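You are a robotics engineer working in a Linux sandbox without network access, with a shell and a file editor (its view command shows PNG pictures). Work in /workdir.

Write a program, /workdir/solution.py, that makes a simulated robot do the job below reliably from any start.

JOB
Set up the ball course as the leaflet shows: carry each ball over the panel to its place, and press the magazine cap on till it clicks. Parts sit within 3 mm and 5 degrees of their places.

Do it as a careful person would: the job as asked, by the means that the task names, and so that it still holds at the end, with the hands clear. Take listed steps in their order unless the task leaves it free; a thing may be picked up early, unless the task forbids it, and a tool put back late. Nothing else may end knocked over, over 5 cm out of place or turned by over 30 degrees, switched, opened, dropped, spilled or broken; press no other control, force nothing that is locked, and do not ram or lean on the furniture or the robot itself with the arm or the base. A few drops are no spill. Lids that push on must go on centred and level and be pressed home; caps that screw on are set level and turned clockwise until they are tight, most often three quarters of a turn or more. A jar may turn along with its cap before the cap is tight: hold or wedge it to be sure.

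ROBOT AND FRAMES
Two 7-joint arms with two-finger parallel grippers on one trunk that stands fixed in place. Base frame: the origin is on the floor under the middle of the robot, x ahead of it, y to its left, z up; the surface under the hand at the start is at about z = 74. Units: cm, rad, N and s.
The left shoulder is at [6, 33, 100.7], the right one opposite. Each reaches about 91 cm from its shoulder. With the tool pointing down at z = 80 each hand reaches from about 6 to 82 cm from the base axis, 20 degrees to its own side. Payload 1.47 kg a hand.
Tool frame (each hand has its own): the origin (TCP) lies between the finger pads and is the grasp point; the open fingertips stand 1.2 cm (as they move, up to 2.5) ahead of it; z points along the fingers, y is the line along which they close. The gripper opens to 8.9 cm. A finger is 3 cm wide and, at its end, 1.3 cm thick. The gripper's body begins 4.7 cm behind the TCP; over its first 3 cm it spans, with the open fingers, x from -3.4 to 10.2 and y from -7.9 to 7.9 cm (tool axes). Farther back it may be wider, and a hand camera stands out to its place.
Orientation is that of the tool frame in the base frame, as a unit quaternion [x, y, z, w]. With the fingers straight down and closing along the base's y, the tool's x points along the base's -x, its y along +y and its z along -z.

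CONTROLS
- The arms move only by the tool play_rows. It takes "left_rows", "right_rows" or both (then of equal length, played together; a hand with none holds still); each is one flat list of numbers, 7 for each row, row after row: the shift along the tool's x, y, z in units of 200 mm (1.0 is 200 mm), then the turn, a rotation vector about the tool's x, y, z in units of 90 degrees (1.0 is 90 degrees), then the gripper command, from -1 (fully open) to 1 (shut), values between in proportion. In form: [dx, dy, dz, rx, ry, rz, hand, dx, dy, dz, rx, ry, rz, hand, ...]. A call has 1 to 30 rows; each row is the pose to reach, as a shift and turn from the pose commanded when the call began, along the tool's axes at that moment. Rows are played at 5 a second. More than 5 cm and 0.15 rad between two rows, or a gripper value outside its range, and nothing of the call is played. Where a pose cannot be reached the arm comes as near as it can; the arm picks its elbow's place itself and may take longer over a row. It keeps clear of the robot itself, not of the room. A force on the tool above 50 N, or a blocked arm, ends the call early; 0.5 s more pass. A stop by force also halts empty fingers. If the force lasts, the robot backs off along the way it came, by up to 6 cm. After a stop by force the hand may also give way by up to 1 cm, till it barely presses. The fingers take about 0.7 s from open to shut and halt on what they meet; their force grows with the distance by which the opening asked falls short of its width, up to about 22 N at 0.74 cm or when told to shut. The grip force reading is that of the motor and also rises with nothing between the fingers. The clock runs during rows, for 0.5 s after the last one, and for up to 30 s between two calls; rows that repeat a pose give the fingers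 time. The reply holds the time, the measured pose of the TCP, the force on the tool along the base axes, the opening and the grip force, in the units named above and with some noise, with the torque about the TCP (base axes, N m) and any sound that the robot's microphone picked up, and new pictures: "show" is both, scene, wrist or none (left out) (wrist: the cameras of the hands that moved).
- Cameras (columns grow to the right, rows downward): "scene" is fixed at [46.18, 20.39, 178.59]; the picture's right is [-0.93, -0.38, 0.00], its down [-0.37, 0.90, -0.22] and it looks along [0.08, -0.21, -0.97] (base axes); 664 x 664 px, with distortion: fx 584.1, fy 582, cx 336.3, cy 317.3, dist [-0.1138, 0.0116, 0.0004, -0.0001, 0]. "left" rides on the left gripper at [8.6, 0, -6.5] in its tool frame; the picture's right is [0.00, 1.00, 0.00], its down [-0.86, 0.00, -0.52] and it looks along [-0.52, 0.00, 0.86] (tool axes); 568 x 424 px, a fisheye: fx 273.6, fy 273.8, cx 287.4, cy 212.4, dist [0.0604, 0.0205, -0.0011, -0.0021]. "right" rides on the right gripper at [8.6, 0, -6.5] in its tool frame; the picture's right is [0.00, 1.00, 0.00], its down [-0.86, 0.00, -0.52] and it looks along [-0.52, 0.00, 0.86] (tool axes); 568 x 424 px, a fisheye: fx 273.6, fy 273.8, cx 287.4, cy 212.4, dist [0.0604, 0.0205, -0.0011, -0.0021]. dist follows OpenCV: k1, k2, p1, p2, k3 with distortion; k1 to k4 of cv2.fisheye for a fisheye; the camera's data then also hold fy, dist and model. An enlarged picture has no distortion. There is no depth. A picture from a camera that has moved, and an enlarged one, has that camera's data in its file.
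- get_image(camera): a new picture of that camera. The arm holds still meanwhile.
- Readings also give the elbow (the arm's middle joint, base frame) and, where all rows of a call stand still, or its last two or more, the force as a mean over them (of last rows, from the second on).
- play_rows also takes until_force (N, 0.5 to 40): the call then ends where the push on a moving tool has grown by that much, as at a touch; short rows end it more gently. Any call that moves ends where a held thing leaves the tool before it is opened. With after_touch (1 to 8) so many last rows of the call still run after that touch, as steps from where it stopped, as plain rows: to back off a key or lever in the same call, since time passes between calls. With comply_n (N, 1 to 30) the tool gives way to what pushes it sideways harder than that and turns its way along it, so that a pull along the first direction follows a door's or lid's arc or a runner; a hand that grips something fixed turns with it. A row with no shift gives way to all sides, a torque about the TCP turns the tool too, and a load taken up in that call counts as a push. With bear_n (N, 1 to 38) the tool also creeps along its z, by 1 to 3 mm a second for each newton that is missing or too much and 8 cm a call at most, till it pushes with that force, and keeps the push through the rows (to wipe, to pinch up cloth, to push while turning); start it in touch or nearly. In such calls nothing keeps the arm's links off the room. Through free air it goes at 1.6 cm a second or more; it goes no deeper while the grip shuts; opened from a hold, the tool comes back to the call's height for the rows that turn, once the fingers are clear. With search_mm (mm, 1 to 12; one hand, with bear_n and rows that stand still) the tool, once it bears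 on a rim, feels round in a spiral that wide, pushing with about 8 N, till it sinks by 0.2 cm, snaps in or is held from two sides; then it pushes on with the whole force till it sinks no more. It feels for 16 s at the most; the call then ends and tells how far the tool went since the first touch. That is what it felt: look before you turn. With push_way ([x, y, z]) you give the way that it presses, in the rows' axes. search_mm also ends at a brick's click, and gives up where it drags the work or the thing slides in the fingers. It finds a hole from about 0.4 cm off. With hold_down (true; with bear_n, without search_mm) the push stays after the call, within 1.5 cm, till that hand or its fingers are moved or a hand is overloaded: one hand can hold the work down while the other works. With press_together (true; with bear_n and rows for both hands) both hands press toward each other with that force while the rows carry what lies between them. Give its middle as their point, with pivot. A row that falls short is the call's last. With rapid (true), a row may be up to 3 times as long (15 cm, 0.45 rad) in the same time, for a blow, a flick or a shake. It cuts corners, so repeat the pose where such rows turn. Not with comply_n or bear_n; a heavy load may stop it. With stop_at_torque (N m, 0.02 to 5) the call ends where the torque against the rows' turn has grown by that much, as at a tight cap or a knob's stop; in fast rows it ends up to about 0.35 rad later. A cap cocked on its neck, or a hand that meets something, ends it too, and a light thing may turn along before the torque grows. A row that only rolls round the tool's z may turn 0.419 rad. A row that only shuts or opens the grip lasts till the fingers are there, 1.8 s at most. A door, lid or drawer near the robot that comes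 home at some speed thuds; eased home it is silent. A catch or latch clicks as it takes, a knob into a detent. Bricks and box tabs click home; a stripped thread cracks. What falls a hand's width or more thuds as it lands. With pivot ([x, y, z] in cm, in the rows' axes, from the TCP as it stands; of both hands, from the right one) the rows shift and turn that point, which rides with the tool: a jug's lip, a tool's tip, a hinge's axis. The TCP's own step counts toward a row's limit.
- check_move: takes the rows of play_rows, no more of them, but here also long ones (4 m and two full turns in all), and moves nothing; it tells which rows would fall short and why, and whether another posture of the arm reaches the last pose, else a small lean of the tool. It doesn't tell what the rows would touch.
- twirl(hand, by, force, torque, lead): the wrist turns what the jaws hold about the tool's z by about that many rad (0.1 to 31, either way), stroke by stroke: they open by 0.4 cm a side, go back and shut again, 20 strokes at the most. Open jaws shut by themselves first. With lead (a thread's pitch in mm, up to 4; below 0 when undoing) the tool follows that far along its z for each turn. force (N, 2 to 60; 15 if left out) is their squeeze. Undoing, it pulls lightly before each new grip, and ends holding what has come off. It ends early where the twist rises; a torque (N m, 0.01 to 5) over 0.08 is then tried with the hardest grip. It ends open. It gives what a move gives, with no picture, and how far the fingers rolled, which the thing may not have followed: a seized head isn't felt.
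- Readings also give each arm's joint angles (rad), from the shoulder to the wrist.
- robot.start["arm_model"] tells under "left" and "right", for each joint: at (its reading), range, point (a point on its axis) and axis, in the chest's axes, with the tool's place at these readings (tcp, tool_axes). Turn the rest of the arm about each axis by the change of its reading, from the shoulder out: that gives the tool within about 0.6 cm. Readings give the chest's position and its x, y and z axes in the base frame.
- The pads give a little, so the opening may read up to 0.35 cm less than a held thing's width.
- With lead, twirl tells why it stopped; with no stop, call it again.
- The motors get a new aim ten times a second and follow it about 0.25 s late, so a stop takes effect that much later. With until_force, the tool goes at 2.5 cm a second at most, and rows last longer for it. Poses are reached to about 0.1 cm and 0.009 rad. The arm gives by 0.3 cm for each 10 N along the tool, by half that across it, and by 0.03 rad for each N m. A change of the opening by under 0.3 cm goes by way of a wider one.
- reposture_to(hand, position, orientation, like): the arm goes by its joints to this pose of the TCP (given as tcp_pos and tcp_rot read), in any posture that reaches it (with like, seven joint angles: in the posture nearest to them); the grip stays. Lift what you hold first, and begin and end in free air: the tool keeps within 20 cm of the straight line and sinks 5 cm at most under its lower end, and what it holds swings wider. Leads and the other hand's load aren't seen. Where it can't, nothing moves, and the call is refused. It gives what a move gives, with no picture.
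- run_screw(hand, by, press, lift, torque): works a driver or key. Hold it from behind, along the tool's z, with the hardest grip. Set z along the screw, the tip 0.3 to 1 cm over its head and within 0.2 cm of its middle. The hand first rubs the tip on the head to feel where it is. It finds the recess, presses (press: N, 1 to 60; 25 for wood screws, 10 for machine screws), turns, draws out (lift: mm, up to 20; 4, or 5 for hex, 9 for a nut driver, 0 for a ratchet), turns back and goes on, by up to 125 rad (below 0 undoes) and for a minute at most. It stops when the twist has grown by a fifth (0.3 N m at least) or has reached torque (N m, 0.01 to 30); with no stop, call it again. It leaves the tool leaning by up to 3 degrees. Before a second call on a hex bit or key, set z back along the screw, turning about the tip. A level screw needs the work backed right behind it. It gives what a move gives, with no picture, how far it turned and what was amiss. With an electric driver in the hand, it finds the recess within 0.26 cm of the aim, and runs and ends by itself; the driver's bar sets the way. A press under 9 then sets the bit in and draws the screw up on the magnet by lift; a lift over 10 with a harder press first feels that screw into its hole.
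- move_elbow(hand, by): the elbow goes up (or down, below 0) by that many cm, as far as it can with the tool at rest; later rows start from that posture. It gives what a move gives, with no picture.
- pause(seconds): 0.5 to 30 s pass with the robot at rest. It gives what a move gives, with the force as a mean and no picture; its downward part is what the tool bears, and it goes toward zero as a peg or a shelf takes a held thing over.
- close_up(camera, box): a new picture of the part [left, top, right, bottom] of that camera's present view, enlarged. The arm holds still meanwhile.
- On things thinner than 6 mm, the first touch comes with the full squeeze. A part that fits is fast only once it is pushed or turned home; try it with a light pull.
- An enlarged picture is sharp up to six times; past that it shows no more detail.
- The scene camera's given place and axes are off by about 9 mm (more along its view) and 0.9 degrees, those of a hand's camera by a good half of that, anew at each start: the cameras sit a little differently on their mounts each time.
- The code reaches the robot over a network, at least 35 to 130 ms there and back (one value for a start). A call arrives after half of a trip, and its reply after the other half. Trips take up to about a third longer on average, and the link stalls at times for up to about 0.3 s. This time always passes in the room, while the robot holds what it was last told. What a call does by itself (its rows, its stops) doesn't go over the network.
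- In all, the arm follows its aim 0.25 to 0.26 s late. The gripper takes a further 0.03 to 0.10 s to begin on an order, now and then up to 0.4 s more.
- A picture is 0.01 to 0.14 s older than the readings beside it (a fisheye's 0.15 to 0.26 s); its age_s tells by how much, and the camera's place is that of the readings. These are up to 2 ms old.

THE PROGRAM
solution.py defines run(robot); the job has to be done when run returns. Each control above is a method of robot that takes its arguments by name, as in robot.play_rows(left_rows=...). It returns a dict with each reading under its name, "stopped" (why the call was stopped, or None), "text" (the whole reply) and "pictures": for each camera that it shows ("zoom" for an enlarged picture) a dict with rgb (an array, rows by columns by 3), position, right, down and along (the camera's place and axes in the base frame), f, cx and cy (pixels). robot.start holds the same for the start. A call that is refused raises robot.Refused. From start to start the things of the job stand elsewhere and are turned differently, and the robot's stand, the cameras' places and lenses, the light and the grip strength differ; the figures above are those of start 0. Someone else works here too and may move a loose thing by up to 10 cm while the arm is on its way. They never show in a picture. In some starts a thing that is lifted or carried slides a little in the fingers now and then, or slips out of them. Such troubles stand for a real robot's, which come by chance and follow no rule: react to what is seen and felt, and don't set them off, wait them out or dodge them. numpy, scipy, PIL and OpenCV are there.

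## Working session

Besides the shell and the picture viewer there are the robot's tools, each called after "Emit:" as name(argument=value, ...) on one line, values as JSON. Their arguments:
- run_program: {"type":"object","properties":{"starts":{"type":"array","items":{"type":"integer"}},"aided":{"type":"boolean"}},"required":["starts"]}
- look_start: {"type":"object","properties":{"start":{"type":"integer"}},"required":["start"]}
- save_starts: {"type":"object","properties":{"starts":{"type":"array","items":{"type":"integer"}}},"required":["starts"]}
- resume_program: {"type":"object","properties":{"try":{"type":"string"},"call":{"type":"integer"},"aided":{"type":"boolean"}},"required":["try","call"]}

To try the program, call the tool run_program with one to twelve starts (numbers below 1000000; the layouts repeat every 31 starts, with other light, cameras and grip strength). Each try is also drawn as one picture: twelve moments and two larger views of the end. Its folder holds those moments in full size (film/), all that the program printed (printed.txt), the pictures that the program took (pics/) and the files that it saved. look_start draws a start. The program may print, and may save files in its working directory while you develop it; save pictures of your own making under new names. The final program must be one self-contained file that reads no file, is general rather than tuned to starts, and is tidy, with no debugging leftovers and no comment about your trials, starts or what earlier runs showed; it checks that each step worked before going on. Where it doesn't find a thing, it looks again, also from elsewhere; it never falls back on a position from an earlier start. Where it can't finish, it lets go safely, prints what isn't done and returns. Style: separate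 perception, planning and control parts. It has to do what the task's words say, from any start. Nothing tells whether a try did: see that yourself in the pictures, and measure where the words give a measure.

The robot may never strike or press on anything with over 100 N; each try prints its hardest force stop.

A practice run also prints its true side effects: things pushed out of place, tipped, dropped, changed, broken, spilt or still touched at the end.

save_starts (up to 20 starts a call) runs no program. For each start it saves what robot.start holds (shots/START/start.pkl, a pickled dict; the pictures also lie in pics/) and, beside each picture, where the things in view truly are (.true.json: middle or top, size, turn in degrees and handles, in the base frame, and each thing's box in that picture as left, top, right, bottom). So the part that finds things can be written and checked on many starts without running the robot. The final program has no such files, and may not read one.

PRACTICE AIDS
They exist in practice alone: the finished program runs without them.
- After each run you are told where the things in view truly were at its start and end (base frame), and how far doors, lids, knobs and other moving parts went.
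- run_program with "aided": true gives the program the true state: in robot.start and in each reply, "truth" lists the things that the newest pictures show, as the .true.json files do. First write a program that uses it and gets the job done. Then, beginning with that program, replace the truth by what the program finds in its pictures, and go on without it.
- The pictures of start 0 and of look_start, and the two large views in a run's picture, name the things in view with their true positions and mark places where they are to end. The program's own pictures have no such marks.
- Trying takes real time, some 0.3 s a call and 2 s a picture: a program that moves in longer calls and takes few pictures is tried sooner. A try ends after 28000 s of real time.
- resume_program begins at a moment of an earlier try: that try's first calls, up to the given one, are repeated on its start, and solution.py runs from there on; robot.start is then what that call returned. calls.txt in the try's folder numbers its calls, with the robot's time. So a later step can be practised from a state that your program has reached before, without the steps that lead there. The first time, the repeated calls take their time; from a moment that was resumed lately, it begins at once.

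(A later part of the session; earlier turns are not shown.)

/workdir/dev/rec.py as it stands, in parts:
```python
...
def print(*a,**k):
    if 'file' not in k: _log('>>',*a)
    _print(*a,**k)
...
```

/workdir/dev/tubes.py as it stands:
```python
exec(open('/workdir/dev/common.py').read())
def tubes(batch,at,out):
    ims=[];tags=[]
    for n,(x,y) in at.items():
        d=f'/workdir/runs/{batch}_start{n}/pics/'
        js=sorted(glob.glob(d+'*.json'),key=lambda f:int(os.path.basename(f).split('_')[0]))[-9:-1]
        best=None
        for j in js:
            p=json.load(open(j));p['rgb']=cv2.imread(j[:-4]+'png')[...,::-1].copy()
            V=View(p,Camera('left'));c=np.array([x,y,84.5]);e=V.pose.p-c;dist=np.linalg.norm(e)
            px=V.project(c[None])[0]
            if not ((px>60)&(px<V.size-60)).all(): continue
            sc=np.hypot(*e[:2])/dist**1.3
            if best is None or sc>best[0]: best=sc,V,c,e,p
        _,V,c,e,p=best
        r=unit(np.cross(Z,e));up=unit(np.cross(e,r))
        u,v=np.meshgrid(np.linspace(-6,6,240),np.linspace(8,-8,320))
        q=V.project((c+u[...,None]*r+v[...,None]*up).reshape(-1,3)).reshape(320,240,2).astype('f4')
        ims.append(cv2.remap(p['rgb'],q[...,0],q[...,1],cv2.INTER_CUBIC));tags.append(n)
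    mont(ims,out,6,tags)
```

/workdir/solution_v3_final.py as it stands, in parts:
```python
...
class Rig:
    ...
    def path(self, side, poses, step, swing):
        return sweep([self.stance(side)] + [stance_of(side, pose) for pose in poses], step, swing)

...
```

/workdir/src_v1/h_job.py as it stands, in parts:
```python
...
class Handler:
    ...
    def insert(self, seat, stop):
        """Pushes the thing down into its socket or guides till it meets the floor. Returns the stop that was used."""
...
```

Emit:
run_program(starts=[406,407,408,409,410,411,412,413,414,415,416,417], aided=false)

```text
start 406: the program ran to its end; ended at 447 s after 300 calls; force stops 0; side effects: none; picture: runs/056_start406/film.png
truly, at the start (base frame, cm): magazine tube middle [63.7, 25.3, 80.1], turned -6.0 degrees; tall ball stand middle [39.2, 36.6, 79.4], turned 46.0 degrees; short ball stand middle [45.6, -7.4, 77.4], turned -132.0 degrees; hurdle plate middle [39.1, 19.6, 79.0], turned -115.0 degrees; practice ball middle [40.3, -30.0, 75.9], turned 165.0 degrees; practice ball middle [36.5, -2.7, 75.9], turned -146.0 degrees; practice ball middle [69.0, -10.2, 75.9], turned -99.0 degrees; practice ball middle [69.7, -27.3, 76.4], turned -91.0 degrees; practice ball middle [50.4, -37.5, 75.9], turned -15.0 degrees; magazine cap middle [60.5, 41.7, 74.9], turned -88.0 degrees; parts rack middle [42.0, 25.9, 75.3], turned -115.0 degrees; ball rack middle [60.0, -22.0, 74.5], turned -81.0 degrees
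truly, at the end (base frame, cm): magazine tube middle [55.5, 16.5, 83.7], turned -17.0 degrees; tall ball stand middle [59.5, -6.0, 82.8], turned -4.0 degrees; short ball stand middle [51.5, -6.0, 80.8], turned -133.0 degrees; hurdle plate middle [55.6, 5.0, 81.2], turned 180.0 degrees; practice ball middle [55.4, 16.6, 79.5], turned -152.0 degrees; practice ball middle [55.7, 16.5, 83.3], turned -121.0 degrees; practice ball middle [59.5, -5.9, 89.6], turned -41.0 degrees; practice ball middle [51.5, -6.0, 85.6], turned 34.0 degrees; magazine cap middle [55.5, 16.5, 89.9], turned -131.0 degrees; parts rack middle [42.0, 25.9, 75.3], turned -115.0 degrees
The ball course is set up.

start 407: the program ran to its end; ended at 559 s after 353 calls; force stops 0; side effects: none; picture: runs/056_start407/film.png
truly, at the start (base frame, cm): magazine tube middle [79.5, 11.6, 80.1], turned 157.0 degrees; tall ball stand middle [55.0, 12.5, 79.4], turned 88.0 degrees; short ball stand middle [48.9, 34.2, 77.4], turned -89.0 degrees; hurdle plate middle [45.5, -1.2, 79.0], turned -94.0 degrees; practice ball middle [55.1, -11.0, 75.9], turned 21.0 degrees; practice ball middle [48.3, -17.0, 75.9], turned 57.0 degrees; practice ball middle [71.6, -39.4, 76.4], turned 9.0 degrees; practice ball middle [48.0, -23.5, 75.9], turned -3.0 degrees; practice ball middle [77.2, -12.2, 75.9], turned 121.0 degrees; magazine cap middle [54.5, 25.6, 74.9], turned -126.0 degrees; parts rack middle [46.0, 5.8, 75.3], turned -94.0 degrees
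truly, at the end (base frame, cm): magazine tube middle [65.5, 11.6, 83.7], turned 150.0 degrees; tall ball stand middle [69.5, -11.0, 82.8], turned 57.0 degrees; short ball stand middle [61.5, -11.0, 80.8], turned -130.0 degrees; hurdle plate middle [65.6, 0.0, 81.2], turned 180.0 degrees; practice ball middle [65.6, 11.7, 79.5], turned 1.0 degrees; practice ball middle [65.4, 11.5, 83.3], turned 98.0 degrees; practice ball middle [69.5, -11.0, 89.6], turned 7.0 degrees; practice ball middle [61.5, -11.0, 85.6], turned 129.0 degrees; magazine cap middle [65.5, 11.6, 89.9], turned -143.0 degrees
Setback: the tube slid in the fingers.
The ball course is set up.

start 408: the program ran to its end; ended at 609 s after 363 calls; force stops 0; side effects: none; picture: runs/056_start408/film.png
truly, at the start (base frame, cm): magazine tube middle [49.0, 21.8, 80.1], turned 41.0 degrees; tall ball stand middle [46.4, -12.3, 79.4], turned 55.0 degrees; short ball stand middle [37.9, 11.3, 78.2], turned -180.0 degrees; hurdle plate middle [40.8, -0.9, 79.0], turned -90.0 degrees; practice ball middle [35.6, -19.3, 75.9], turned 80.0 degrees; practice ball middle [67.4, -22.8, 75.9], turned -79.0 degrees; practice ball middle [48.2, -28.7, 76.4], turned -16.0 degrees; practice ball middle [43.2, -44.3, 75.9], turned -117.0 degrees; practice ball middle [62.5, -43.7, 75.9], turned 59.0 degrees; magazine cap middle [75.3, 22.9, 74.9], turned 2.0 degrees; parts rack middle [40.8, 6.1, 75.3], turned -90.0 degrees; ball rack middle [50.6, -31.3, 74.5], turned -101.0 degrees; leaflet middle [83.4, -14.6, 87.3], turned -96.0 degrees
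truly, at the end (base frame, cm): magazine tube middle [55.5, 6.5, 83.7], turned 22.0 degrees; tall ball stand middle [59.5, -16.0, 82.8], turned 85.0 degrees; short ball stand middle [51.5, -16.0, 80.8], turned 111.0 degrees; hurdle plate middle [55.5, -5.0, 81.2], turned 180.0 degrees; practice ball middle [55.4, 6.5, 79.5], turned 119.0 degrees; practice ball middle [55.7, 6.4, 83.3], turned 7.0 degrees; practice ball middle [55.4, 6.5, 87.1], turned 34.0 degrees; practice ball middle [59.5, -16.0, 89.6], turned -77.0 degrees; practice ball middle [51.5, -16.0, 85.6], turned 89.0 degrees; magazine cap middle [55.5, 6.5, 89.9], turned -63.0 degrees; ball rack middle [50.6, -31.3, 74.5], turned -101.0 degrees
Setback: the cap slipped out of the fingers.
Setback: the cap lies the other way round.
The ball course is set up.

start 409: the program ran to its end; ended at 493 s after 324 calls; force stops 0; side effects: none; picture: runs/056_start409/film.png
truly, at the start (base frame, cm): magazine tube middle [42.6, 27.8, 80.1], turned -96.0 degrees; tall ball stand middle [34.5, 28.7, 79.4], turned -93.0 degrees; short ball stand middle [50.7, 24.8, 77.4], turned -142.0 degrees; hurdle plate middle [38.1, 2.1, 79.0], turned -95.0 degrees; practice ball middle [39.9, -8.7, 75.9], turned -89.0 degrees; practice ball middle [33.5, -12.1, 75.9], turned -79.0 degrees; practice ball middle [64.2, -10.9, 75.9], turned 28.0 degrees; practice ball middle [32.5, -22.6, 75.9], turned 173.0 degrees; practice ball middle [41.0, -44.8, 75.9], turned 117.0 degrees; magazine cap middle [61.0, 22.9, 74.9], turned -120.0 degrees; parts rack middle [38.6, 9.1, 75.3], turned -95.0 degrees; ball rack middle [46.5, -28.5, 74.5], turned -90.0 degrees; leaflet middle [80.1, 11.2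, 87.3], turned -92.0 degrees
truly, at the end (base frame, cm): magazine tube middle [50.5, 11.5, 83.7], turned -115.0 degrees; tall ball stand middle [54.5, -11.0, 82.8], turned -123.0 degrees; short ball stand middle [46.5, -11.0, 80.8], turned 178.0 degrees; hurdle plate middle [50.6, 0.0, 81.2], turned -180.0 degrees; practice ball middle [50.6, 11.6, 79.5], turned -66.0 degrees; practice ball middle [50.4, 11.4, 83.3], turned -24.0 degrees; practice ball middle [54.5, -11.0, 89.6], turned -168.0 degrees; practice ball middle [46.5, -11.0, 85.6], turned 157.0 degrees; magazine cap middle [50.5, 11.5, 89.9], turned -138.0 degrees; ball rack middle [46.5, -28.5, 74.5], turned -90.0 degrees
The ball course is set up.

start 410: the program ran to its end; ended at 489 s after 302 calls; force stops 0; side effects: none; picture: runs/056_start410/film.png
truly, at the start (base frame, cm): magazine tube middle [66.3, -4.3, 80.1], turned 176.0 degrees; tall ball stand middle [43.7, 33.8, 79.4], turned -93.0 degrees; short ball stand middle [38.3, -10.5, 77.4], turned 5.0 degrees; hurdle plate middle [41.1, 3.4, 79.0], turned -94.0 degrees; practice ball middle [37.0, -22.8, 75.9], turned 6.0 degrees; practice ball middle [50.3, -43.1, 75.9], turned -155.0 degrees; practice ball middle [67.0, -27.4, 75.9], turned -133.0 degrees; practice ball middle [41.8, -46.6, 75.9], turned -158.0 degrees; practice ball middle [45.0, -18.5, 75.9], turned 144.0 degrees; magazine cap middle [64.6, 15.0, 74.9], turned 64.0 degrees; ball rack middle [51.5, -33.5, 74.5], turned -90.0 degrees; parts rack middle [41.5, 10.4, 75.3], turned -94.0 degrees
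truly, at the end (base frame, cm): magazine tube middle [55.5, 6.6, 83.7], turned -164.0 degrees; tall ball stand middle [59.5, -16.0, 82.8], turned -133.0 degrees; short ball stand middle [51.5, -16.0, 80.8], turned -6.0 degrees; hurdle plate middle [55.5, -5.0, 81.2], turned -180.0 degrees; practice ball middle [55.6, 6.7, 79.5], turned 17.0 degrees; practice ball middle [55.4, 6.4, 83.3], turned -23.0 degrees; practice ball middle [55.5, 6.7, 87.1], turned -85.0 degrees; practice ball middle [59.5, -16.0, 89.6], turned -118.0 degrees; practice ball middle [51.5, -16.0, 85.6], turned 151.0 degrees; magazine cap middle [55.5, 6.6, 89.9], turned 4.0 degrees; ball rack middle [51.5, -33.5, 74.5], turned -90.0 degrees
The ball course is set up.

start 411: the program ran to its end; ended at 470 s after 292 calls; force stops 0; side effects: none; picture: runs/056_start411/film.png
truly, at the start (base frame, cm): magazine tube middle [61.1, 23.4, 80.1], turned 141.0 degrees; tall ball stand middle [33.8, 4.0, 79.4], turned -39.0 degrees; short ball stand middle [45.9, 6.5, 77.4], turned -176.0 degrees; hurdle plate middle [39.0, 3.0, 79.0], turned -90.0 degrees; practice ball middle [41.9, -17.5, 75.9], turned -174.0 degrees; practice ball middle [62.5, -30.2, 76.4], turned 120.0 degrees; practice ball middle [51.9, -49.8, 75.9], turned -100.0 degrees; practice ball middle [43.2, -8.7, 75.9], turned 84.0 degrees; practice ball middle [69.7, -16.3, 75.9], turned -140.0 degrees; magazine cap middle [69.4, 6.1, 74.9], turned 118.0 degrees; parts rack middle [39.0, 10.0, 75.3], turned -90.0 degrees; ball rack middle [52.3, -32.8, 74.5], turned -92.0 degrees
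truly, at the end (base frame, cm): magazine tube middle [55.5, 6.5, 83.7], turned 121.0 degrees; tall ball stand middle [59.5, -16.0, 82.8], turned -68.0 degrees; short ball stand middle [51.5, -16.0, 80.8], turned 163.0 degrees; hurdle plate middle [55.5, -5.0, 81.2], turned -180.0 degrees; practice ball middle [55.7, 6.6, 79.5], turned -164.0 degrees; practice ball middle [55.4, 6.5, 83.3], turned 147.0 degrees; practice ball middle [55.6, 6.6, 87.1], turned -49.0 degrees; practice ball middle [59.5, -16.0, 89.6], turned 94.0 degrees; practice ball middle [51.5, -16.0, 85.6], turned 180.0 degrees; magazine cap middle [55.5, 6.5, 89.9], turned 139.0 degrees; ball rack middle [52.3, -32.8, 74.5], turned -92.0 degrees
The ball course is set up.

start 412: the program ran to its end; ended at 469 s after 300 calls; force stops 0; side effects: none; picture: runs/056_start412/film.png
truly, at the start (base frame, cm): magazine tube middle [55.9, 25.0, 80.1], turned 135.0 degrees; tall ball stand middle [47.2, 18.5, 79.4], turned 96.0 degrees; short ball stand middle [65.9, 36.7, 77.4], turned -57.0 degrees; hurdle plate middle [37.2, 8.4, 79.0], turned -90.0 degrees; practice ball middle [63.4, -38.5, 75.9], turned 139.0 degrees; practice ball middle [69.2, -6.0, 75.9], turned -139.0 degrees; practice ball middle [41.8, -10.8, 75.9], turned 61.0 degrees; practice ball middle [71.1, -26.8, 75.9], turned -114.0 degrees; practice ball middle [31.9, -3.3, 75.9], turned -158.0 degrees; magazine cap middle [47.3, 32.9, 74.9], turned 165.0 degrees; parts rack middle [37.2, 15.4, 75.3], turned -90.0 degrees; ball rack middle [51.5, -28.5, 74.5], turned -90.0 degrees
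truly, at the end (base frame, cm): magazine tube middle [55.5, 11.5, 83.7], turned 124.0 degrees; tall ball stand middle [59.5, -11.0, 82.8], turned 37.0 degrees; short ball stand middle [51.5, -11.0, 80.8], turned -107.0 degrees; hurdle plate middle [55.5, 0.0, 81.2], turned -180.0 degrees; practice ball middle [55.6, 11.5, 79.5], turned -148.0 degrees; practice ball middle [55.3, 11.5, 83.3], turned -129.0 degrees; practice ball middle [59.5, -11.0, 89.6], turned -94.0 degrees; practice ball middle [51.5, -11.0, 85.6], turned 171.0 degrees; magazine cap middle [55.5, 11.5, 89.9], turned 155.0 degrees
The ball course is set up.

start 413: the program ran to its end; ended at 719 s after 296 calls; force stops 0; side effects: none; picture: runs/056_start413/film.png
truly, at the start (base frame, cm): magazine tube middle [72.0, 34.8, 80.1], turned 31.0 degrees; tall ball stand middle [49.1, 7.8, 79.4], turned -16.0 degrees; short ball stand middle [47.5, -8.0, 77.4], turned 130.0 degrees; hurdle plate middle [41.0, 7.9, 79.0], turned -98.0 degrees; practice ball middle [62.3, -34.6, 75.9], turned -136.0 degrees; practice ball middle [37.6, -3.1, 75.9], turned 37.0 degrees; practice ball middle [41.3, -18.8, 75.9], turned -46.0 degrees; practice ball middle [62.2, -14.4, 75.9], turned -17.0 degrees; practice ball middle [69.3, -26.2, 75.9], turned -71.0 degrees; magazine cap middle [52.6, 36.6, 74.9], turned 168.0 degrees; parts rack middle [42.0, 14.9, 75.3], turned -98.0 degrees; ball rack middle [56.5, -23.5, 74.5], turned -90.0 degrees
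truly, at the end (base frame, cm): magazine tube middle [60.5, 16.5, 83.7], turned 11.0 degrees; tall ball stand middle [64.5, -6.0, 82.8], turned 4.0 degrees; short ball stand middle [56.5, -6.0, 80.8], turned 130.0 degrees; hurdle plate middle [60.5, 5.0, 81.2], turned 0.0 degrees; practice ball middle [60.3, 16.6, 79.5], turned -37.0 degrees; practice ball middle [60.6, 16.5, 83.3], turned 61.0 degrees; practice ball middle [64.5, -6.0, 89.6], turned 123.0 degrees; practice ball middle [56.5, -6.0, 85.6], turned -51.0 degrees; magazine cap middle [60.5, 16.5, 89.9], turned 139.0 degrees
The ball course is set up.

start 414: the program ran to its end; ended at 499 s after 317 calls; force stops 0; side effects: none; picture: runs/056_start414/film.png
truly, at the start (base frame, cm): magazine tube middle [70.8, 35.3, 80.1], turned -38.0 degrees; tall ball stand middle [56.0, 1.9, 79.4], turned -118.0 degrees; short ball stand middle [57.8, 30.3, 77.4], turned -93.0 degrees; hurdle plate middle [49.5, 22.3, 79.0], turned -89.0 degrees; practice ball middle [45.2, -25.4, 75.9], turned -117.0 degrees; practice ball middle [65.0, -34.8, 75.9], turned 55.0 degrees; practice ball middle [45.4, -15.8, 75.9], turned 82.0 degrees; practice ball middle [75.0, -18.5, 75.9], turned -96.0 degrees; practice ball middle [44.8, 2.8, 75.9], turned 26.0 degrees; magazine cap middle [69.5, 44.1, 74.9], turned 50.0 degrees; parts rack middle [49.3, 29.3, 75.3], turned -89.0 degrees; ball rack middle [61.5, -18.5, 74.5], turned -90.0 degrees
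truly, at the end (base frame, cm): magazine tube middle [65.6, 21.5, 83.7], turned -46.0 degrees; tall ball stand middle [69.5, -1.0, 82.8], turned -77.0 degrees; short ball stand middle [61.5, -1.0, 80.8], turned -129.0 degrees; hurdle plate middle [65.5, 10.1, 81.2], turned 0.0 degrees; practice ball middle [65.7, 21.5, 79.5], turned -81.0 degrees; practice ball middle [65.4, 21.6, 83.3], turned 115.0 degrees; practice ball middle [69.5, -1.0, 89.6], turned -55.0 degrees; practice ball middle [61.5, -1.0, 85.6], turned 6.0 degrees; magazine cap middle [65.6, 21.5, 89.9], turned 19.0 degrees; parts rack middle [49.3, 29.3, 75.3], turned -89.0 degrees
Setback: the tube slipped out of the fingers.
The ball course is set up.

start 415: the program ran to its end; ended at 481 s after 292 calls; force stops 0; side effects: none; picture: runs/056_start415/film.png
truly, at the start (base frame, cm): magazine tube middle [60.6, 40.4, 80.1], turned 102.0 degrees; tall ball stand middle [69.4, 11.6, 79.4], turned 93.0 degrees; short ball stand middle [54.7, 32.7, 77.4], turned -112.0 degrees; hurdle plate middle [44.3, 10.2, 79.0], turned -88.0 degrees; practice ball middle [65.0, -29.9, 76.4], turned -72.0 degrees; practice ball middle [40.2, -26.7, 75.9], turned -58.0 degrees; practice ball middle [40.6, -4.0, 75.9], turned 92.0 degrees; practice ball middle [50.3, -2.6, 75.9], turned 127.0 degrees; practice ball middle [48.6, -19.3, 75.9], turned 133.0 degrees; magazine cap middle [81.7, 21.4, 74.9], turned -155.0 degrees; parts rack middle [44.1, 17.2, 75.3], turned -88.0 degrees; ball rack middle [54.9, -31.6, 74.5], turned -91.0 degrees
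truly, at the end (base frame, cm): magazine tube middle [60.5, 11.6, 83.7], turned 72.0 degrees; tall ball stand middle [64.5, -11.0, 82.8], turned 54.0 degrees; short ball stand middle [56.5, -11.0, 80.8], turned -152.0 degrees; hurdle plate middle [60.6, 0.0, 81.2], turned 180.0 degrees; practice ball middle [60.4, 11.6, 79.5], turned -30.0 degrees; practice ball middle [60.7, 11.5, 83.3], turned -28.0 degrees; practice ball middle [64.5, -11.0, 89.6], turned 138.0 degrees; practice ball middle [56.5, -11.0, 85.6], turned 133.0 degrees; magazine cap middle [60.5, 11.6, 89.9], turned -176.0 degrees
The ball course is set up.

start 416: the program ran to its end; ended at 474 s after 298 calls; force stops 0; side effects: none; picture: runs/056_start416/film.png
truly, at the start (base frame, cm): magazine tube middle [76.4, 7.8, 80.1], turned 104.0 degrees; tall ball stand middle [55.8, -23.1, 79.4], turned 100.0 degrees; short ball stand middle [58.5, 15.8, 77.4], turned -35.0 degrees; hurdle plate middle [50.1, -0.7, 79.0], turned -84.0 degrees; practice ball middle [77.8, -32.2, 75.9], turned 60.0 degrees; practice ball middle [45.6, -35.7, 75.9], turned 12.0 degrees; practice ball middle [45.9, -27.7, 75.9], turned -110.0 degrees; practice ball middle [63.7, -49.8, 75.9], turned -108.0 degrees; practice ball middle [46.2, -12.0, 75.9], turned -76.0 degrees; magazine cap middle [76.2, 19.8, 74.9], turned 128.0 degrees; parts rack middle [49.4, 6.3, 75.3], turned -84.0 degrees; ball rack middle [61.5, -38.5, 74.5], turned -90.0 degrees
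truly, at the end (base frame, cm): magazine tube middle [65.5, 1.5, 83.7], turned 93.0 degrees; tall ball stand middle [69.5, -21.0, 82.8], turned 100.0 degrees; short ball stand middle [61.5, -21.0, 80.8], turned -75.0 degrees; hurdle plate middle [65.6, -10.0, 81.2], turned 180.0 degrees; practice ball middle [65.4, 1.4, 79.5], turned 83.0 degrees; practice ball middle [65.6, 1.6, 83.3], turned 41.0 degrees; practice ball middle [69.5, -21.0, 89.6], turned -28.0 degrees; practice ball middle [61.5, -21.0, 85.6], turned -107.0 degrees; magazine cap middle [65.5, 1.5, 89.9], turned 108.0 degrees
The ball course is set up.

start 417: the program ran to its end; ended at 555 s after 340 calls; force stops 0; side effects: none; picture: runs/056_start417/film.png
truly, at the start (base frame, cm): magazine tube middle [71.7, 15.5, 80.1], turned -25.0 degrees; tall ball stand middle [51.3, -2.3, 79.4], turned 178.0 degrees; short ball stand middle [53.7, 29.2, 77.4], turned -149.0 degrees; hurdle plate middle [40.9, 9.2, 79.0], turned -93.0 degrees; practice ball middle [47.1, -9.8, 75.9], turned -130.0 degrees; practice ball middle [70.7, 4.4, 75.9], turned 59.0 degrees; practice ball middle [61.5, -37.6, 75.9], turned -29.0 degrees; practice ball middle [40.9, -20.2, 75.9], turned -108.0 degrees; practice ball middle [44.6, -3.1, 75.9], turned -159.0 degrees; magazine cap middle [62.5, 36.5, 74.9], turned -142.0 degrees; parts rack middle [41.2, 16.2, 75.3], turned -93.0 degrees; ball rack middle [56.5, -23.5, 74.5], turned -90.0 degrees
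truly, at the end (base frame, cm): magazine tube middle [60.5, 16.5, 83.7], turned -43.0 degrees; tall ball stand middle [64.5, -6.0, 82.8], turned -152.0 degrees; short ball stand middle [56.5, -6.0, 80.8], turned 170.0 degrees; hurdle plate middle [60.6, 5.0, 81.2], turned 0.0 degrees; practice ball middle [60.7, 16.6, 79.5], turned -71.0 degrees; practice ball middle [60.4, 16.5, 83.3], turned 101.0 degrees; practice ball middle [64.5, -6.0, 89.6], turned -118.0 degrees; practice ball middle [56.5, -6.0, 85.6], turned -149.0 degrees; magazine cap middle [60.5, 16.5, 89.9], turned -175.0 degrees
Setback: the tube slid in the fingers.
The ball course is set up.
```

```bash
cd /workdir; cat > /tmp/a.py <<'E'
exec(open('/workdir/dev/common.py').read())
exec(open('/workdir/dev/tubes.py').read())
tubes('056',{406:(55.5,16.5),407:(65.5,11.6),408:(55.5,6.5),409:(50.5,11.5),410:(55.5,6.6),411:(55.5,6.5),412:(55.5,11.5),413:(60.5,16.5),414:(65.6,21.5),415:(60.5,11.6),416:(65.5,1.5),417:(60.5,16.5)},'/workdir/v/t056.png')
E
python3 -c "import sys;sys.path.insert(0,'.');exec(open('/tmp/a.py').read())"
python3 - <<'E'
import re
for n in (413,402):
    b='056' if n>405 else '055'
    L=[l.split() for l in open(f'/workdir/runs/{b}_start{n}/calls.txt')]
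    t=[float(l[1]) for l in L]
    print(n,[(L[i][0],L[i][3],round(t[i]-t[i-1])) for i in range(1,len(t)) if t[i]-t[i-1]>9])
E
```

```text
413 [('23', 'play_rows', 32), ('53', 'play_rows', 33), ('85', 'play_rows', 33), ('111', 'play_rows', 31), ('133', 'play_rows', 30), ('156', 'play_rows', 27), ('179', 'play_rows', 30), ('208', 'play_rows', 32), ('238', 'play_rows', 33), ('260', 'play_rows', 33)]
402 [('23', 'play_rows', 32), ('50', 'play_rows', 17), ('79', 'play_rows', 18), ('103', 'play_rows', 15), ('127', 'play_rows', 16), ('151', 'play_rows', 12), ('175', 'play_rows', 14), ('206', 'play_rows', 18), ('236', 'play_rows', 20), ('260', 'play_rows', 27)]
```

View /workdir/v/t056.png

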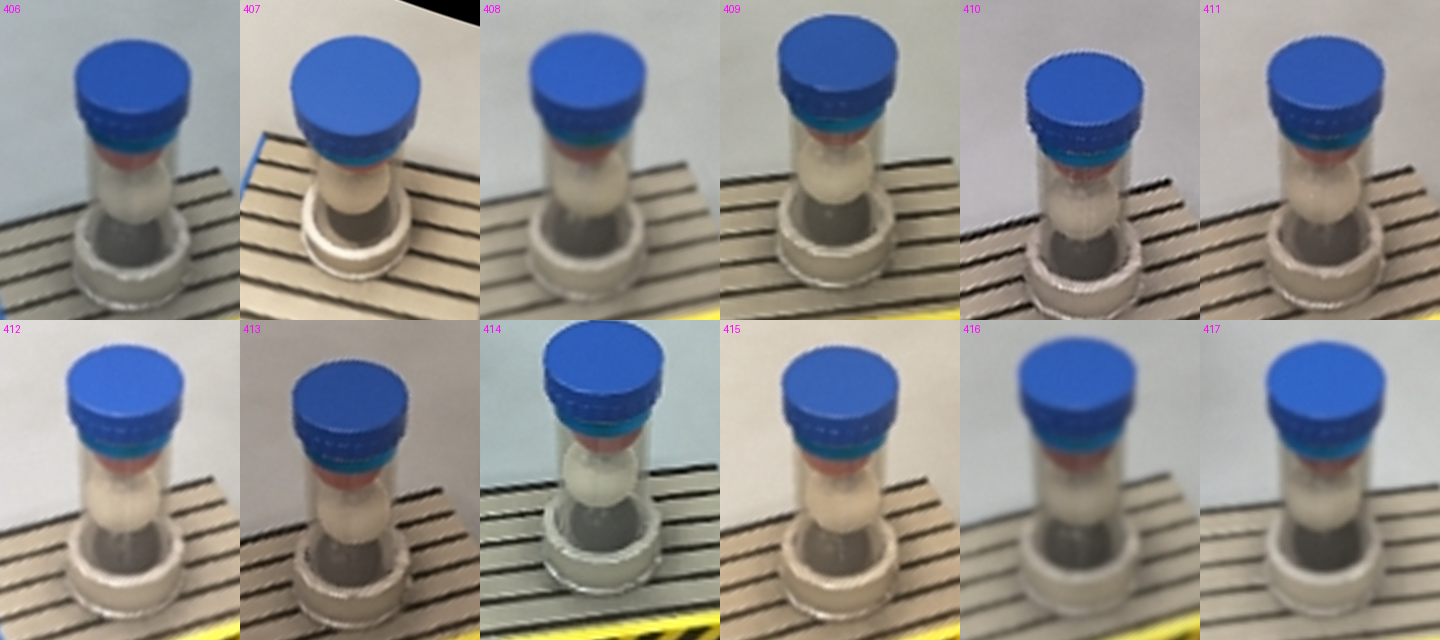

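View /workdir/runs/056_start413/film.png

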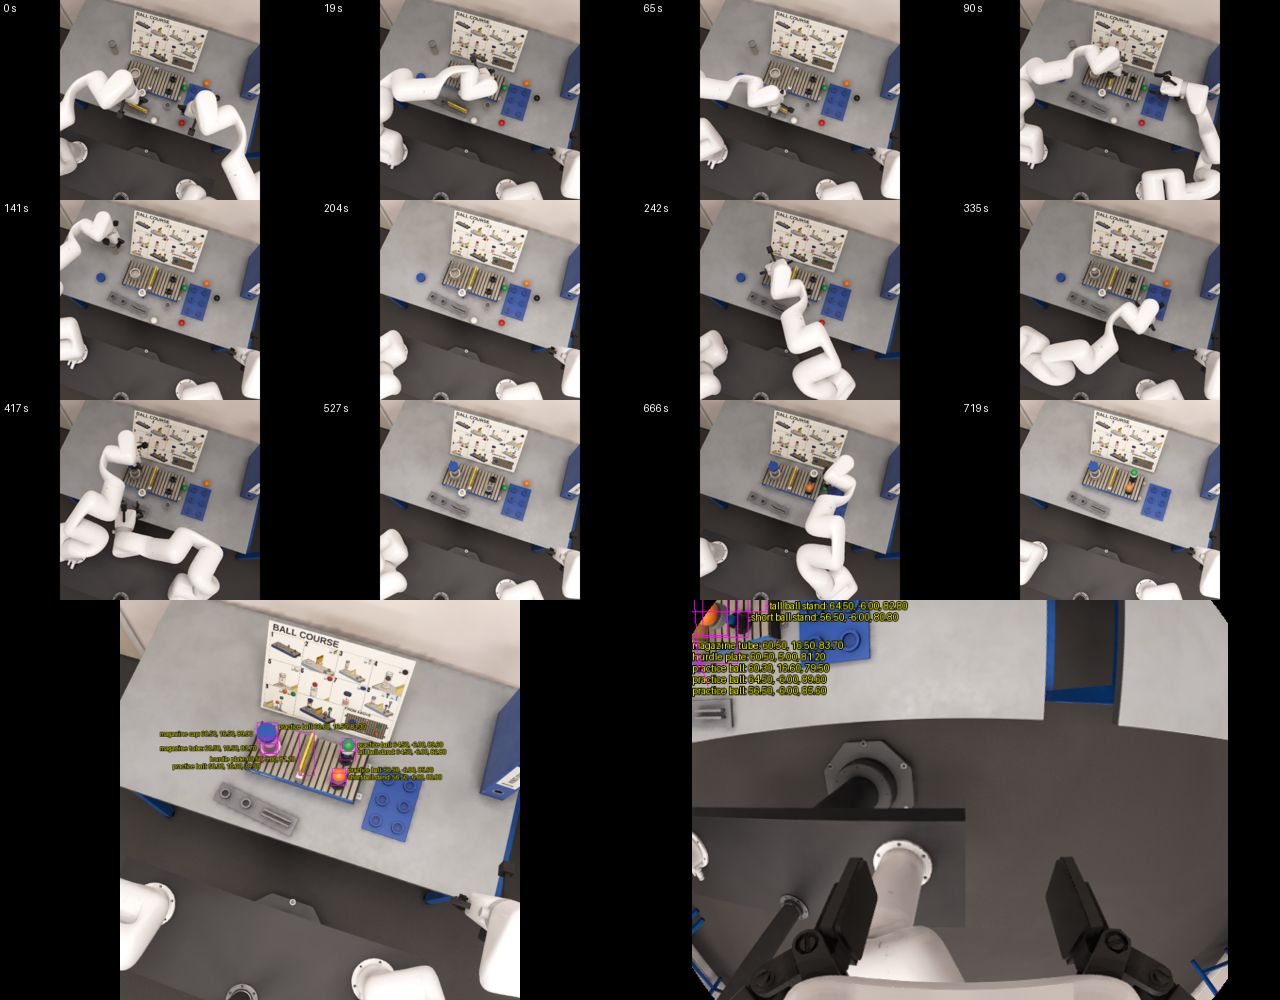

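Emit:
run_program(starts=[418,419,420,421,422,423,424,425,426,427,428,429], aided=false)

```text
start 418: the program ran to its end; ended at 465 s after 297 calls; force stops 0; side effects: none; picture: runs/057_start418/film.png
truly, at the start (base frame, cm): magazine tube middle [79.5, 5.1, 80.1], turned 67.0 degrees; tall ball stand middle [50.3, 43.4, 79.4], turned -131.0 degrees; short ball stand middle [43.7, 20.9, 75.5], turned 53.0 degrees; hurdle plate middle [52.5, 4.8, 79.0], turned -81.0 degrees; practice ball middle [46.0, -26.4, 75.9], turned 153.0 degrees; practice ball middle [55.5, -12.1, 75.9], turned -22.0 degrees; practice ball middle [78.0, -11.2, 75.9], turned 150.0 degrees; practice ball middle [46.9, -16.6, 75.9], turned -73.0 degrees; practice ball middle [47.6, -5.8, 75.9], turned -168.0 degrees; magazine cap middle [60.8, 31.5, 74.9], turned 40.0 degrees; parts rack middle [51.4, 11.7, 75.3], turned -81.0 degrees; ball rack middle [61.5, -23.5, 74.5], turned -90.0 degrees
truly, at the end (base frame, cm): magazine tube middle [65.5, 16.6, 83.7], turned 66.0 degrees; tall ball stand middle [69.5, -6.0, 82.8], turned -171.0 degrees; short ball stand middle [61.5, -6.0, 80.8], turned -103.0 degrees; hurdle plate middle [65.6, 5.0, 81.2], turned 0.0 degrees; practice ball middle [65.4, 16.5, 83.3], turned -57.0 degrees; practice ball middle [69.5, -6.0, 89.6], turned -73.0 degrees; practice ball middle [61.5, -6.0, 85.6], turned -159.0 degrees; magazine cap middle [65.5, 16.6, 89.9], turned 29.0 degrees
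The ball course is set up.

start 419: the program ran to its end; ended at 494 s after 294 calls; force stops 0; side effects: none; picture: runs/057_start419/film.png
truly, at the start (base frame, cm): magazine tube middle [41.6, 34.1, 80.1], turned -174.0 degrees; tall ball stand middle [53.0, 30.7, 79.4], turned 55.0 degrees; short ball stand middle [69.7, 9.8, 77.4], turned 79.0 degrees; hurdle plate middle [37.6, 4.9, 79.0], turned -101.0 degrees; practice ball middle [44.3, -16.4, 75.9], turned 54.0 degrees; practice ball middle [46.1, -31.1, 76.4], turned -89.0 degrees; practice ball middle [70.8, -4.4, 75.9], turned 171.0 degrees; practice ball middle [37.0, -6.2, 75.9], turned 92.0 degrees; practice ball middle [69.3, -11.8, 75.9], turned -171.0 degrees; magazine cap middle [49.5, 22.3, 74.9], turned 20.0 degrees; parts rack middle [39.0, 11.7, 75.3], turned -101.0 degrees; ball rack middle [55.2, -31.0, 74.5], turned -94.0 degrees
truly, at the end (base frame, cm): magazine tube middle [55.5, 11.6, 83.7], turned 155.0 degrees; tall ball stand middle [59.5, -11.0, 82.8], turned 15.0 degrees; short ball stand middle [51.5, -11.0, 80.8], turned 50.0 degrees; hurdle plate middle [55.6, 0.1, 81.2], turned -180.0 degrees; practice ball middle [55.7, 11.6, 79.5], turned 82.0 degrees; practice ball middle [55.4, 11.5, 83.3], turned -51.0 degrees; practice ball middle [59.5, -11.0, 89.6], turned 72.0 degrees; practice ball middle [51.5, -11.0, 85.6], turned -171.0 degrees; magazine cap middle [55.5, 11.6, 89.9], turned 72.0 degrees
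The ball course is set up.

start 420: the program ran to its end; ended at 631 s after 399 calls; force stops 0; side effects: none; picture: runs/057_start420/film.png
truly, at the start (base frame, cm): magazine tube middle [60.5, 39.0, 80.1], turned -169.0 degrees; tall ball stand middle [38.2, 33.6, 79.4], turned -175.0 degrees; short ball stand middle [56.5, 24.1, 77.4], turned -146.0 degrees; hurdle plate middle [26.3, 18.5, 79.0], turned -100.0 degrees; practice ball middle [42.5, -4.6, 75.9], turned -117.0 degrees; practice ball middle [32.6, 1.5, 75.9], turned -95.0 degrees; practice ball middle [56.0, 3.7, 75.9], turned 96.0 degrees; practice ball middle [38.9, -24.5, 75.9], turned -141.0 degrees; practice ball middle [29.4, -27.6, 75.9], turned -98.0 degrees; magazine cap middle [49.3, 46.2, 74.9], turned -49.0 degrees; ball rack middle [41.5, -13.5, 74.5], turned -90.0 degrees; parts rack middle [27.5, 25.4, 75.3], turned -100.0 degrees; leaflet middle [74.9, 10.2, 87.3], turned -88.0 degrees
truly, at the end (base frame, cm): magazine tube middle [45.5, 26.6, 83.7], turned -177.0 degrees; tall ball stand middle [49.5, 4.0, 82.8], turned 145.0 degrees; short ball stand middle [41.5, 4.0, 80.8], turned -176.0 degrees; hurdle plate middle [45.6, 15.0, 81.2], turned 0.0 degrees; practice ball middle [45.6, 26.7, 79.5], turned -26.0 degrees; practice ball middle [45.5, 26.4, 83.3], turned -61.0 degrees; practice ball middle [49.5, 4.0, 89.6], turned -171.0 degrees; practice ball middle [41.5, 4.0, 85.6], turned -78.0 degrees; magazine cap middle [45.5, 26.6, 89.9], turned -70.0 degrees; parts rack middle [27.5, 25.4, 75.3], turned -100.0 degrees; ring binder middle [67.5, -42.0, 89.9], turned -90.0 degrees
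Setback: the hurdle plate slipped out of the fingers.
Setback: the hurdle plate slipped out of the fingers.
Setback: the tube slipped out of the fingers.
The ball course is set up.

start 421: the program ran to its end; ended at 463 s after 293 calls; force stops 0; side effects: none; picture: runs/057_start421/film.png
truly, at the start (base frame, cm): magazine tube middle [72.8, -9.1, 80.1], turned 53.0 degrees; tall ball stand middle [69.7, 0.7, 79.4], turned 144.0 degrees; short ball stand middle [37.9, 10.3, 77.4], turned 165.0 degrees; hurdle plate middle [45.4, -10.7, 79.0], turned -91.0 degrees; practice ball middle [48.0, -22.7, 75.9], turned 61.0 degrees; practice ball middle [40.3, -23.9, 75.9], turned 81.0 degrees; practice ball middle [73.7, -21.9, 75.9], turned 82.0 degrees; practice ball middle [58.4, -51.6, 75.9], turned -47.0 degrees; practice ball middle [40.5, -41.0, 75.9], turned 47.0 degrees; magazine cap middle [62.6, 17.6, 74.9], turned 140.0 degrees; parts rack middle [45.6, -3.7, 75.3], turned -91.0 degrees; ball rack middle [56.5, -38.5, 74.5], turned -90.0 degrees
truly, at the end (base frame, cm): magazine tube middle [60.5, 1.5, 83.7], turned 64.0 degrees; tall ball stand middle [64.5, -21.0, 82.8], turned 135.0 degrees; short ball stand middle [56.5, -21.0, 80.8], turned 125.0 degrees; hurdle plate middle [60.6, -9.9, 81.2], turned -180.0 degrees; practice ball middle [60.4, 1.5, 79.5], turned 91.0 degrees; practice ball middle [60.7, 1.6, 83.3], turned 98.0 degrees; practice ball middle [60.4, 1.6, 87.1], turned 108.0 degrees; practice ball middle [64.5, -21.0, 89.6], turned -26.0 degrees; practice ball middle [56.5, -21.0, 85.6], turned 67.0 degrees; magazine cap middle [60.5, 1.5, 89.9], turned 120.0 degrees; ball rack middle [56.5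, -38.5, 74.5], turned -90.0 degrees
The ball course is set up.

start 422: the program ran to its end; ended at 474 s after 294 calls; force stops 0; side effects: none; picture: runs/057_start422/film.png
truly, at the start (base frame, cm): magazine tube middle [64.3, 31.0, 80.1], turned -156.0 degrees; tall ball stand middle [65.1, 18.3, 79.4], turned -97.0 degrees; short ball stand middle [33.8, 8.8, 77.4], turned 177.0 degrees; hurdle plate middle [42.0, 14.5, 79.0], turned -104.0 degrees; practice ball middle [42.4, -10.7, 75.9], turned 159.0 degrees; practice ball middle [34.3, -18.8, 75.9], turned 130.0 degrees; practice ball middle [59.4, -37.6, 75.9], turned -160.0 degrees; practice ball middle [45.6, -37.3, 75.9], turned -81.0 degrees; practice ball middle [66.2, 1.6, 75.9], turned -151.0 degrees; magazine cap middle [48.8, 43.1, 74.9], turned 117.0 degrees; ball rack middle [51.5, -23.5, 74.5], turned -90.0 degrees; parts rack middle [43.7, 21.3, 75.3], turned -104.0 degrees
truly, at the end (base frame, cm): magazine tube middle [55.4, 16.5, 83.7], turned -176.0 degrees; tall ball stand middle [59.5, -6.0, 82.8], turned -122.0 degrees; short ball stand middle [51.5, -6.0, 80.8], turned 177.0 degrees; hurdle plate middle [55.6, 5.1, 81.2], turned 180.0 degrees; practice ball middle [55.6, 16.5, 79.5], turned 168.0 degrees; practice ball middle [55.3, 16.6, 83.3], turned 171.0 degrees; practice ball middle [55.5, 16.4, 87.1], turned -119.0 degrees; practice ball middle [59.5, -6.0, 89.6], turned -52.0 degrees; practice ball middle [51.5, -6.0, 85.6], turned 169.0 degrees; magazine cap middle [55.4, 16.5, 89.9], turned 82.0 degrees
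The ball course is set up.

start 423: the program ran to its end; ended at 497 s after 296 calls; force stops 0; side effects: none; picture: runs/057_start423/film.png
truly, at the start (base frame, cm): magazine tube middle [65.8, 27.9, 80.1], turned 149.0 degrees; tall ball stand middle [33.1, 22.1, 79.4], turned -32.0 degrees; short ball stand middle [48.9, 32.6, 77.4], turned 152.0 degrees; hurdle plate middle [41.4, 8.1, 79.0], turned -89.0 degrees; practice ball middle [36.3, -32.8, 75.9], turned -60.0 degrees; practice ball middle [38.0, -8.4, 75.9], turned 128.0 degrees; practice ball middle [66.5, -22.6, 75.9], turned 87.0 degrees; practice ball middle [66.1, -15.9, 75.9], turned -46.0 degrees; practice ball middle [45.1, -16.0, 75.9], turned 147.0 degrees; magazine cap middle [69.1, 8.8, 74.9], turned 164.0 degrees; parts rack middle [41.3, 15.1, 75.3], turned -89.0 degrees; ball rack middle [51.5, -28.5, 74.5], turned -90.0 degrees
truly, at the end (base frame, cm): magazine tube middle [55.5, 11.5, 83.7], turned 117.0 degrees; tall ball stand middle [59.5, -11.0, 82.8], turned -72.0 degrees; short ball stand middle [51.5, -11.0, 80.8], turned 103.0 degrees; hurdle plate middle [55.6, 0.0, 81.2], turned -180.0 degrees; practice ball middle [55.5, 11.7, 79.5], turned -23.0 degrees; practice ball middle [55.4, 11.4, 83.3], turned 149.0 degrees; practice ball middle [59.5, -11.0, 89.6], turned -16.0 degrees; practice ball middle [51.5, -11.0, 85.6], turned 164.0 degrees; magazine cap middle [55.5, 11.5, 89.9], turned 153.0 degrees
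The ball course is set up.

start 424: the program ran to its end; ended at 442 s after 288 calls; force stops 0; side effects: none; picture: runs/057_start424/film.png
truly, at the start (base frame, cm): magazine tube middle [84.1, 34.8, 80.1], turned 38.0 degrees; tall ball stand middle [69.6, 20.2, 79.4], turned -21.0 degrees; short ball stand middle [74.5, 28.1, 77.4], turned -86.0 degrees; hurdle plate middle [42.7, 9.8, 79.0], turned -85.0 degrees; practice ball middle [54.7, -35.7, 75.9], turned -129.0 degrees; practice ball middle [70.5, -12.6, 75.9], turned -124.0 degrees; practice ball middle [50.2, -5.3, 75.9], turned -57.0 degrees; practice ball middle [74.3, -27.6, 75.9], turned 132.0 degrees; practice ball middle [41.5, -15.6, 75.9], turned -144.0 degrees; magazine cap middle [58.5, 30.0, 74.9], turned 89.0 degrees; parts rack middle [42.1, 16.7, 75.3], turned -85.0 degrees; ball rack middle [56.5, -23.5, 74.5], turned -90.0 degrees
truly, at the end (base frame, cm): magazine tube middle [60.5, 16.5, 83.7], turned 16.0 degrees; tall ball stand middle [64.5, -5.9, 82.8], turned -51.0 degrees; short ball stand middle [56.5, -6.0, 80.8], turned -156.0 degrees; hurdle plate middle [60.6, 5.0, 81.2], turned 0.0 degrees; practice ball middle [60.6, 16.4, 79.5], turned -91.0 degrees; practice ball middle [60.4, 16.6, 83.3], turned -62.0 degrees; practice ball middle [64.5, -5.9, 89.6], turned 162.0 degrees; practice ball middle [56.5, -6.0, 85.6], turned -144.0 degrees; magazine cap middle [60.5, 16.5, 89.9], turned 26.0 degrees
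The ball course is set up.

start 425: the program ran to its end; ended at 581 s after 328 calls; force stops 0; side effects: none; picture: runs/057_start425/film.png
truly, at the start (base frame, cm): magazine tube middle [62.0, 22.5, 80.1], turned 61.0 degrees; tall ball stand middle [47.3, 39.2, 79.4], turned 13.0 degrees; short ball stand middle [63.9, 13.4, 77.4], turned -23.0 degrees; hurdle plate middle [35.7, 10.2, 79.0], turned -100.0 degrees; practice ball middle [60.4, -6.3, 75.9], turned 99.0 degrees; practice ball middle [39.8, -0.4, 75.9], turned -167.0 degrees; practice ball middle [31.6, -6.0, 75.9], turned 148.0 degrees; practice ball middle [53.9, -39.9, 75.9], turned -135.0 degrees; practice ball middle [31.5, -13.3, 75.9], turned 116.0 degrees; magazine cap middle [62.3, 3.5, 74.9], turned 147.0 degrees; parts rack middle [37.0, 17.1, 75.3], turned -100.0 degrees; ball rack middle [46.5, -23.5, 74.5], turned -90.0 degrees; leaflet middle [80.4, 14.5, 87.3], turned -89.0 degrees
truly, at the end (base frame, cm): magazine tube middle [50.5, 16.5, 83.7], turned 51.0 degrees; tall ball stand middle [54.5, -6.0, 82.8], turned -37.0 degrees; short ball stand middle [46.5, -6.0, 80.8], turned -42.0 degrees; hurdle plate middle [50.6, 5.0, 81.2], turned -180.0 degrees; practice ball middle [50.6, 16.5, 79.5], turned 77.0 degrees; practice ball middle [50.3, 16.6, 83.3], turned -164.0 degrees; practice ball middle [54.5, -6.0, 89.6], turned -84.0 degrees; practice ball middle [46.5, -6.0, 85.6], turned 105.0 degrees; magazine cap middle [50.5, 16.5, 89.9], turned 128.0 degrees
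The ball course is set up.

start 426: the program ran to its end; ended at 458 s after 294 calls; force stops 0; side effects: none; picture: runs/057_start426/film.png
truly, at the start (base frame, cm): magazine tube middle [54.2, 46.9, 80.1], turned 17.0 degrees; tall ball stand middle [74.0, 28.3, 79.4], turned -46.0 degrees; short ball stand middle [44.3, 41.3, 77.4], turned 93.0 degrees; hurdle plate middle [46.9, 16.8, 79.0], turned -90.0 degrees; practice ball middle [69.8, -29.1, 75.9], turned -165.0 degrees; practice ball middle [48.6, 5.0, 75.9], turned -137.0 degrees; practice ball middle [50.9, -33.2, 75.9], turned 100.0 degrees; practice ball middle [46.3, -16.4, 75.9], turned 115.0 degrees; practice ball middle [55.4, 7.2, 75.9], turned -161.0 degrees; magazine cap middle [63.0, 40.1, 74.9], turned -136.0 degrees; parts rack middle [46.9, 23.8, 75.3], turned -90.0 degrees; ball rack middle [61.5, -18.5, 74.5], turned -90.0 degrees
truly, at the end (base frame, cm): magazine tube middle [65.5, 21.5, 83.7], turned -13.0 degrees; tall ball stand middle [69.5, -1.0, 82.8], turned -85.0 degrees; short ball stand middle [61.5, -1.0, 80.8], turned 53.0 degrees; hurdle plate middle [65.6, 10.0, 81.2], turned 0.0 degrees; practice ball middle [65.5, 21.7, 79.5], turned 158.0 degrees; practice ball middle [65.4, 21.4, 83.3], turned -132.0 degrees; practice ball middle [69.5, -1.0, 89.6], turned 125.0 degrees; practice ball middle [61.5, -1.0, 85.6], turned 179.0 degrees; magazine cap middle [65.5, 21.5, 89.9], turned -166.0 degrees
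The ball course is set up.

start 427: the program ran to its end; ended at 474 s after 308 calls; force stops 0; side effects: none; picture: runs/057_start427/film.png
truly, at the start (base frame, cm): magazine tube middle [64.8, 24.2, 80.1], turned 140.0 degrees; tall ball stand middle [46.1, 6.1, 79.4], turned -87.0 degrees; short ball stand middle [64.7, 0.8, 77.4], turned 40.0 degrees; hurdle plate middle [36.0, 4.6, 79.0], turned -90.0 degrees; practice ball middle [67.6, -6.8, 75.9], turned 173.0 degrees; practice ball middle [40.0, -39.0, 75.9], turned -32.0 degrees; practice ball middle [35.5, -10.0, 75.9], turned -66.0 degrees; practice ball middle [34.4, -21.9, 75.9], turned 156.0 degrees; practice ball middle [49.4, -44.1, 75.9], turned -55.0 degrees; magazine cap middle [44.2, 17.3, 74.9], turned -162.0 degrees; parts rack middle [36.0, 11.6, 75.3], turned -90.0 degrees; ball rack middle [51.5, -28.5, 74.5], turned -90.0 degrees
truly, at the end (base frame, cm): magazine tube middle [55.5, 11.5, 83.7], turned 131.0 degrees; tall ball stand middle [59.5, -11.0, 82.8], turned -137.0 degrees; short ball stand middle [51.5, -11.0, 80.8], turned -11.0 degrees; hurdle plate middle [55.6, 0.0, 81.2], turned 180.0 degrees; practice ball middle [55.4, 11.6, 79.5], turned -126.0 degrees; practice ball middle [55.7, 11.5, 83.3], turned -16.0 degrees; practice ball middle [59.5, -11.0, 89.6], turned 166.0 degrees; practice ball middle [51.5, -11.0, 85.6], turned -35.0 degrees; magazine cap middle [55.5, 11.5, 89.9], turned -171.0 degrees; ball rack middle [51.5, -28.5, 74.5], turned -90.0 degrees
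The ball course is set up.

start 428: the program ran to its end; ended at 507 s after 326 calls; force stops 0; side effects: none; picture: runs/057_start428/film.png
truly, at the start (base frame, cm): magazine tube middle [61.4, 35.7, 80.1], turned -121.0 degrees; tall ball stand middle [75.0, 15.7, 79.4], turned 57.0 degrees; short ball stand middle [48.7, -7.5, 77.4], turned -87.0 degrees; hurdle plate middle [53.0, 9.8, 79.0], turned -84.0 degrees; practice ball middle [47.8, -26.3, 75.9], turned 153.0 degrees; practice ball middle [79.5, -28.1, 75.9], turned -65.0 degrees; practice ball middle [48.3, -15.6, 75.9], turned -114.0 degrees; practice ball middle [46.6, -33.0, 75.9], turned -21.0 degrees; practice ball middle [71.2, -40.0, 75.9], turned 167.0 degrees; magazine cap middle [79.2, -2.8, 74.9], turned -178.0 degrees; parts rack middle [52.3, 16.8, 75.3], turned -84.0 degrees; ball rack middle [61.5, -28.5, 74.5], turned -90.0 degrees
truly, at the end (base frame, cm): magazine tube middle [65.5, 11.5, 83.7], turned -142.0 degrees; tall ball stand middle [69.5, -11.0, 82.8], turned 96.0 degrees; short ball stand middle [61.5, -11.0, 80.8], turned -97.0 degrees; hurdle plate middle [65.6, 0.0, 81.2], turned -180.0 degrees; practice ball middle [65.7, 11.6, 79.5], turned -179.0 degrees; practice ball middle [65.4, 11.4, 83.3], turned -57.0 degrees; practice ball middle [69.5, -11.0, 89.6], turned -1.0 degrees; practice ball middle [61.5, -11.0, 85.6], turned -123.0 degrees; magazine cap middle [65.5, 11.5, 89.9], turned -127.0 degrees
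The ball course is set up.

start 429: the program ran to its end; ended at 457 s after 301 calls; force stops 0; side effects: none; picture: runs/057_start429/film.png
truly, at the start (base frame, cm): magazine tube middle [60.5, 22.8, 80.1], turned -59.0 degrees; tall ball stand middle [39.5, 10.2, 79.4], turned 178.0 degrees; short ball stand middle [49.2, 28.1, 77.4], turned 49.0 degrees; hurdle plate middle [33.0, 1.4, 79.0], turned -86.0 degrees; practice ball middle [39.4, -11.9, 75.9], turned -151.0 degrees; practice ball middle [32.8, -22.4, 75.9], turned 95.0 degrees; practice ball middle [40.3, -18.5, 75.9], turned 1.0 degrees; practice ball middle [49.9, -44.2, 75.9], turned -54.0 degrees; practice ball middle [63.0, -34.2, 75.9], turned 30.0 degrees; magazine cap middle [32.2, 27.5, 74.9], turned 61.0 degrees; parts rack middle [32.6, 8.4, 75.3], turned -86.0 degrees; ball rack middle [46.5, -33.5, 74.5], turned -90.0 degrees
truly, at the end (base frame, cm): magazine tube middle [50.5, 6.5, 83.7], turned -78.0 degrees; tall ball stand middle [54.5, -16.0, 82.8], turned 158.0 degrees; short ball stand middle [46.5, -16.0, 80.8], turned 9.0 degrees; hurdle plate middle [50.6, -4.9, 81.2], turned -180.0 degrees; practice ball middle [50.6, 6.4, 79.5], turned -118.0 degrees; practice ball middle [50.4, 6.7, 83.3], turned 121.0 degrees; practice ball middle [50.4, 6.4, 87.1], turned 38.0 degrees; practice ball middle [54.5, -16.0, 89.6], turned 36.0 degrees; practice ball middle [46.5, -16.0, 85.6], turned 50.0 degrees; magazine cap middle [50.5, 6.5, 89.9], turned 81.0 degrees; ball rack middle [46.5, -33.5, 74.5], turned -90.0 degrees
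The ball course is set up.
```

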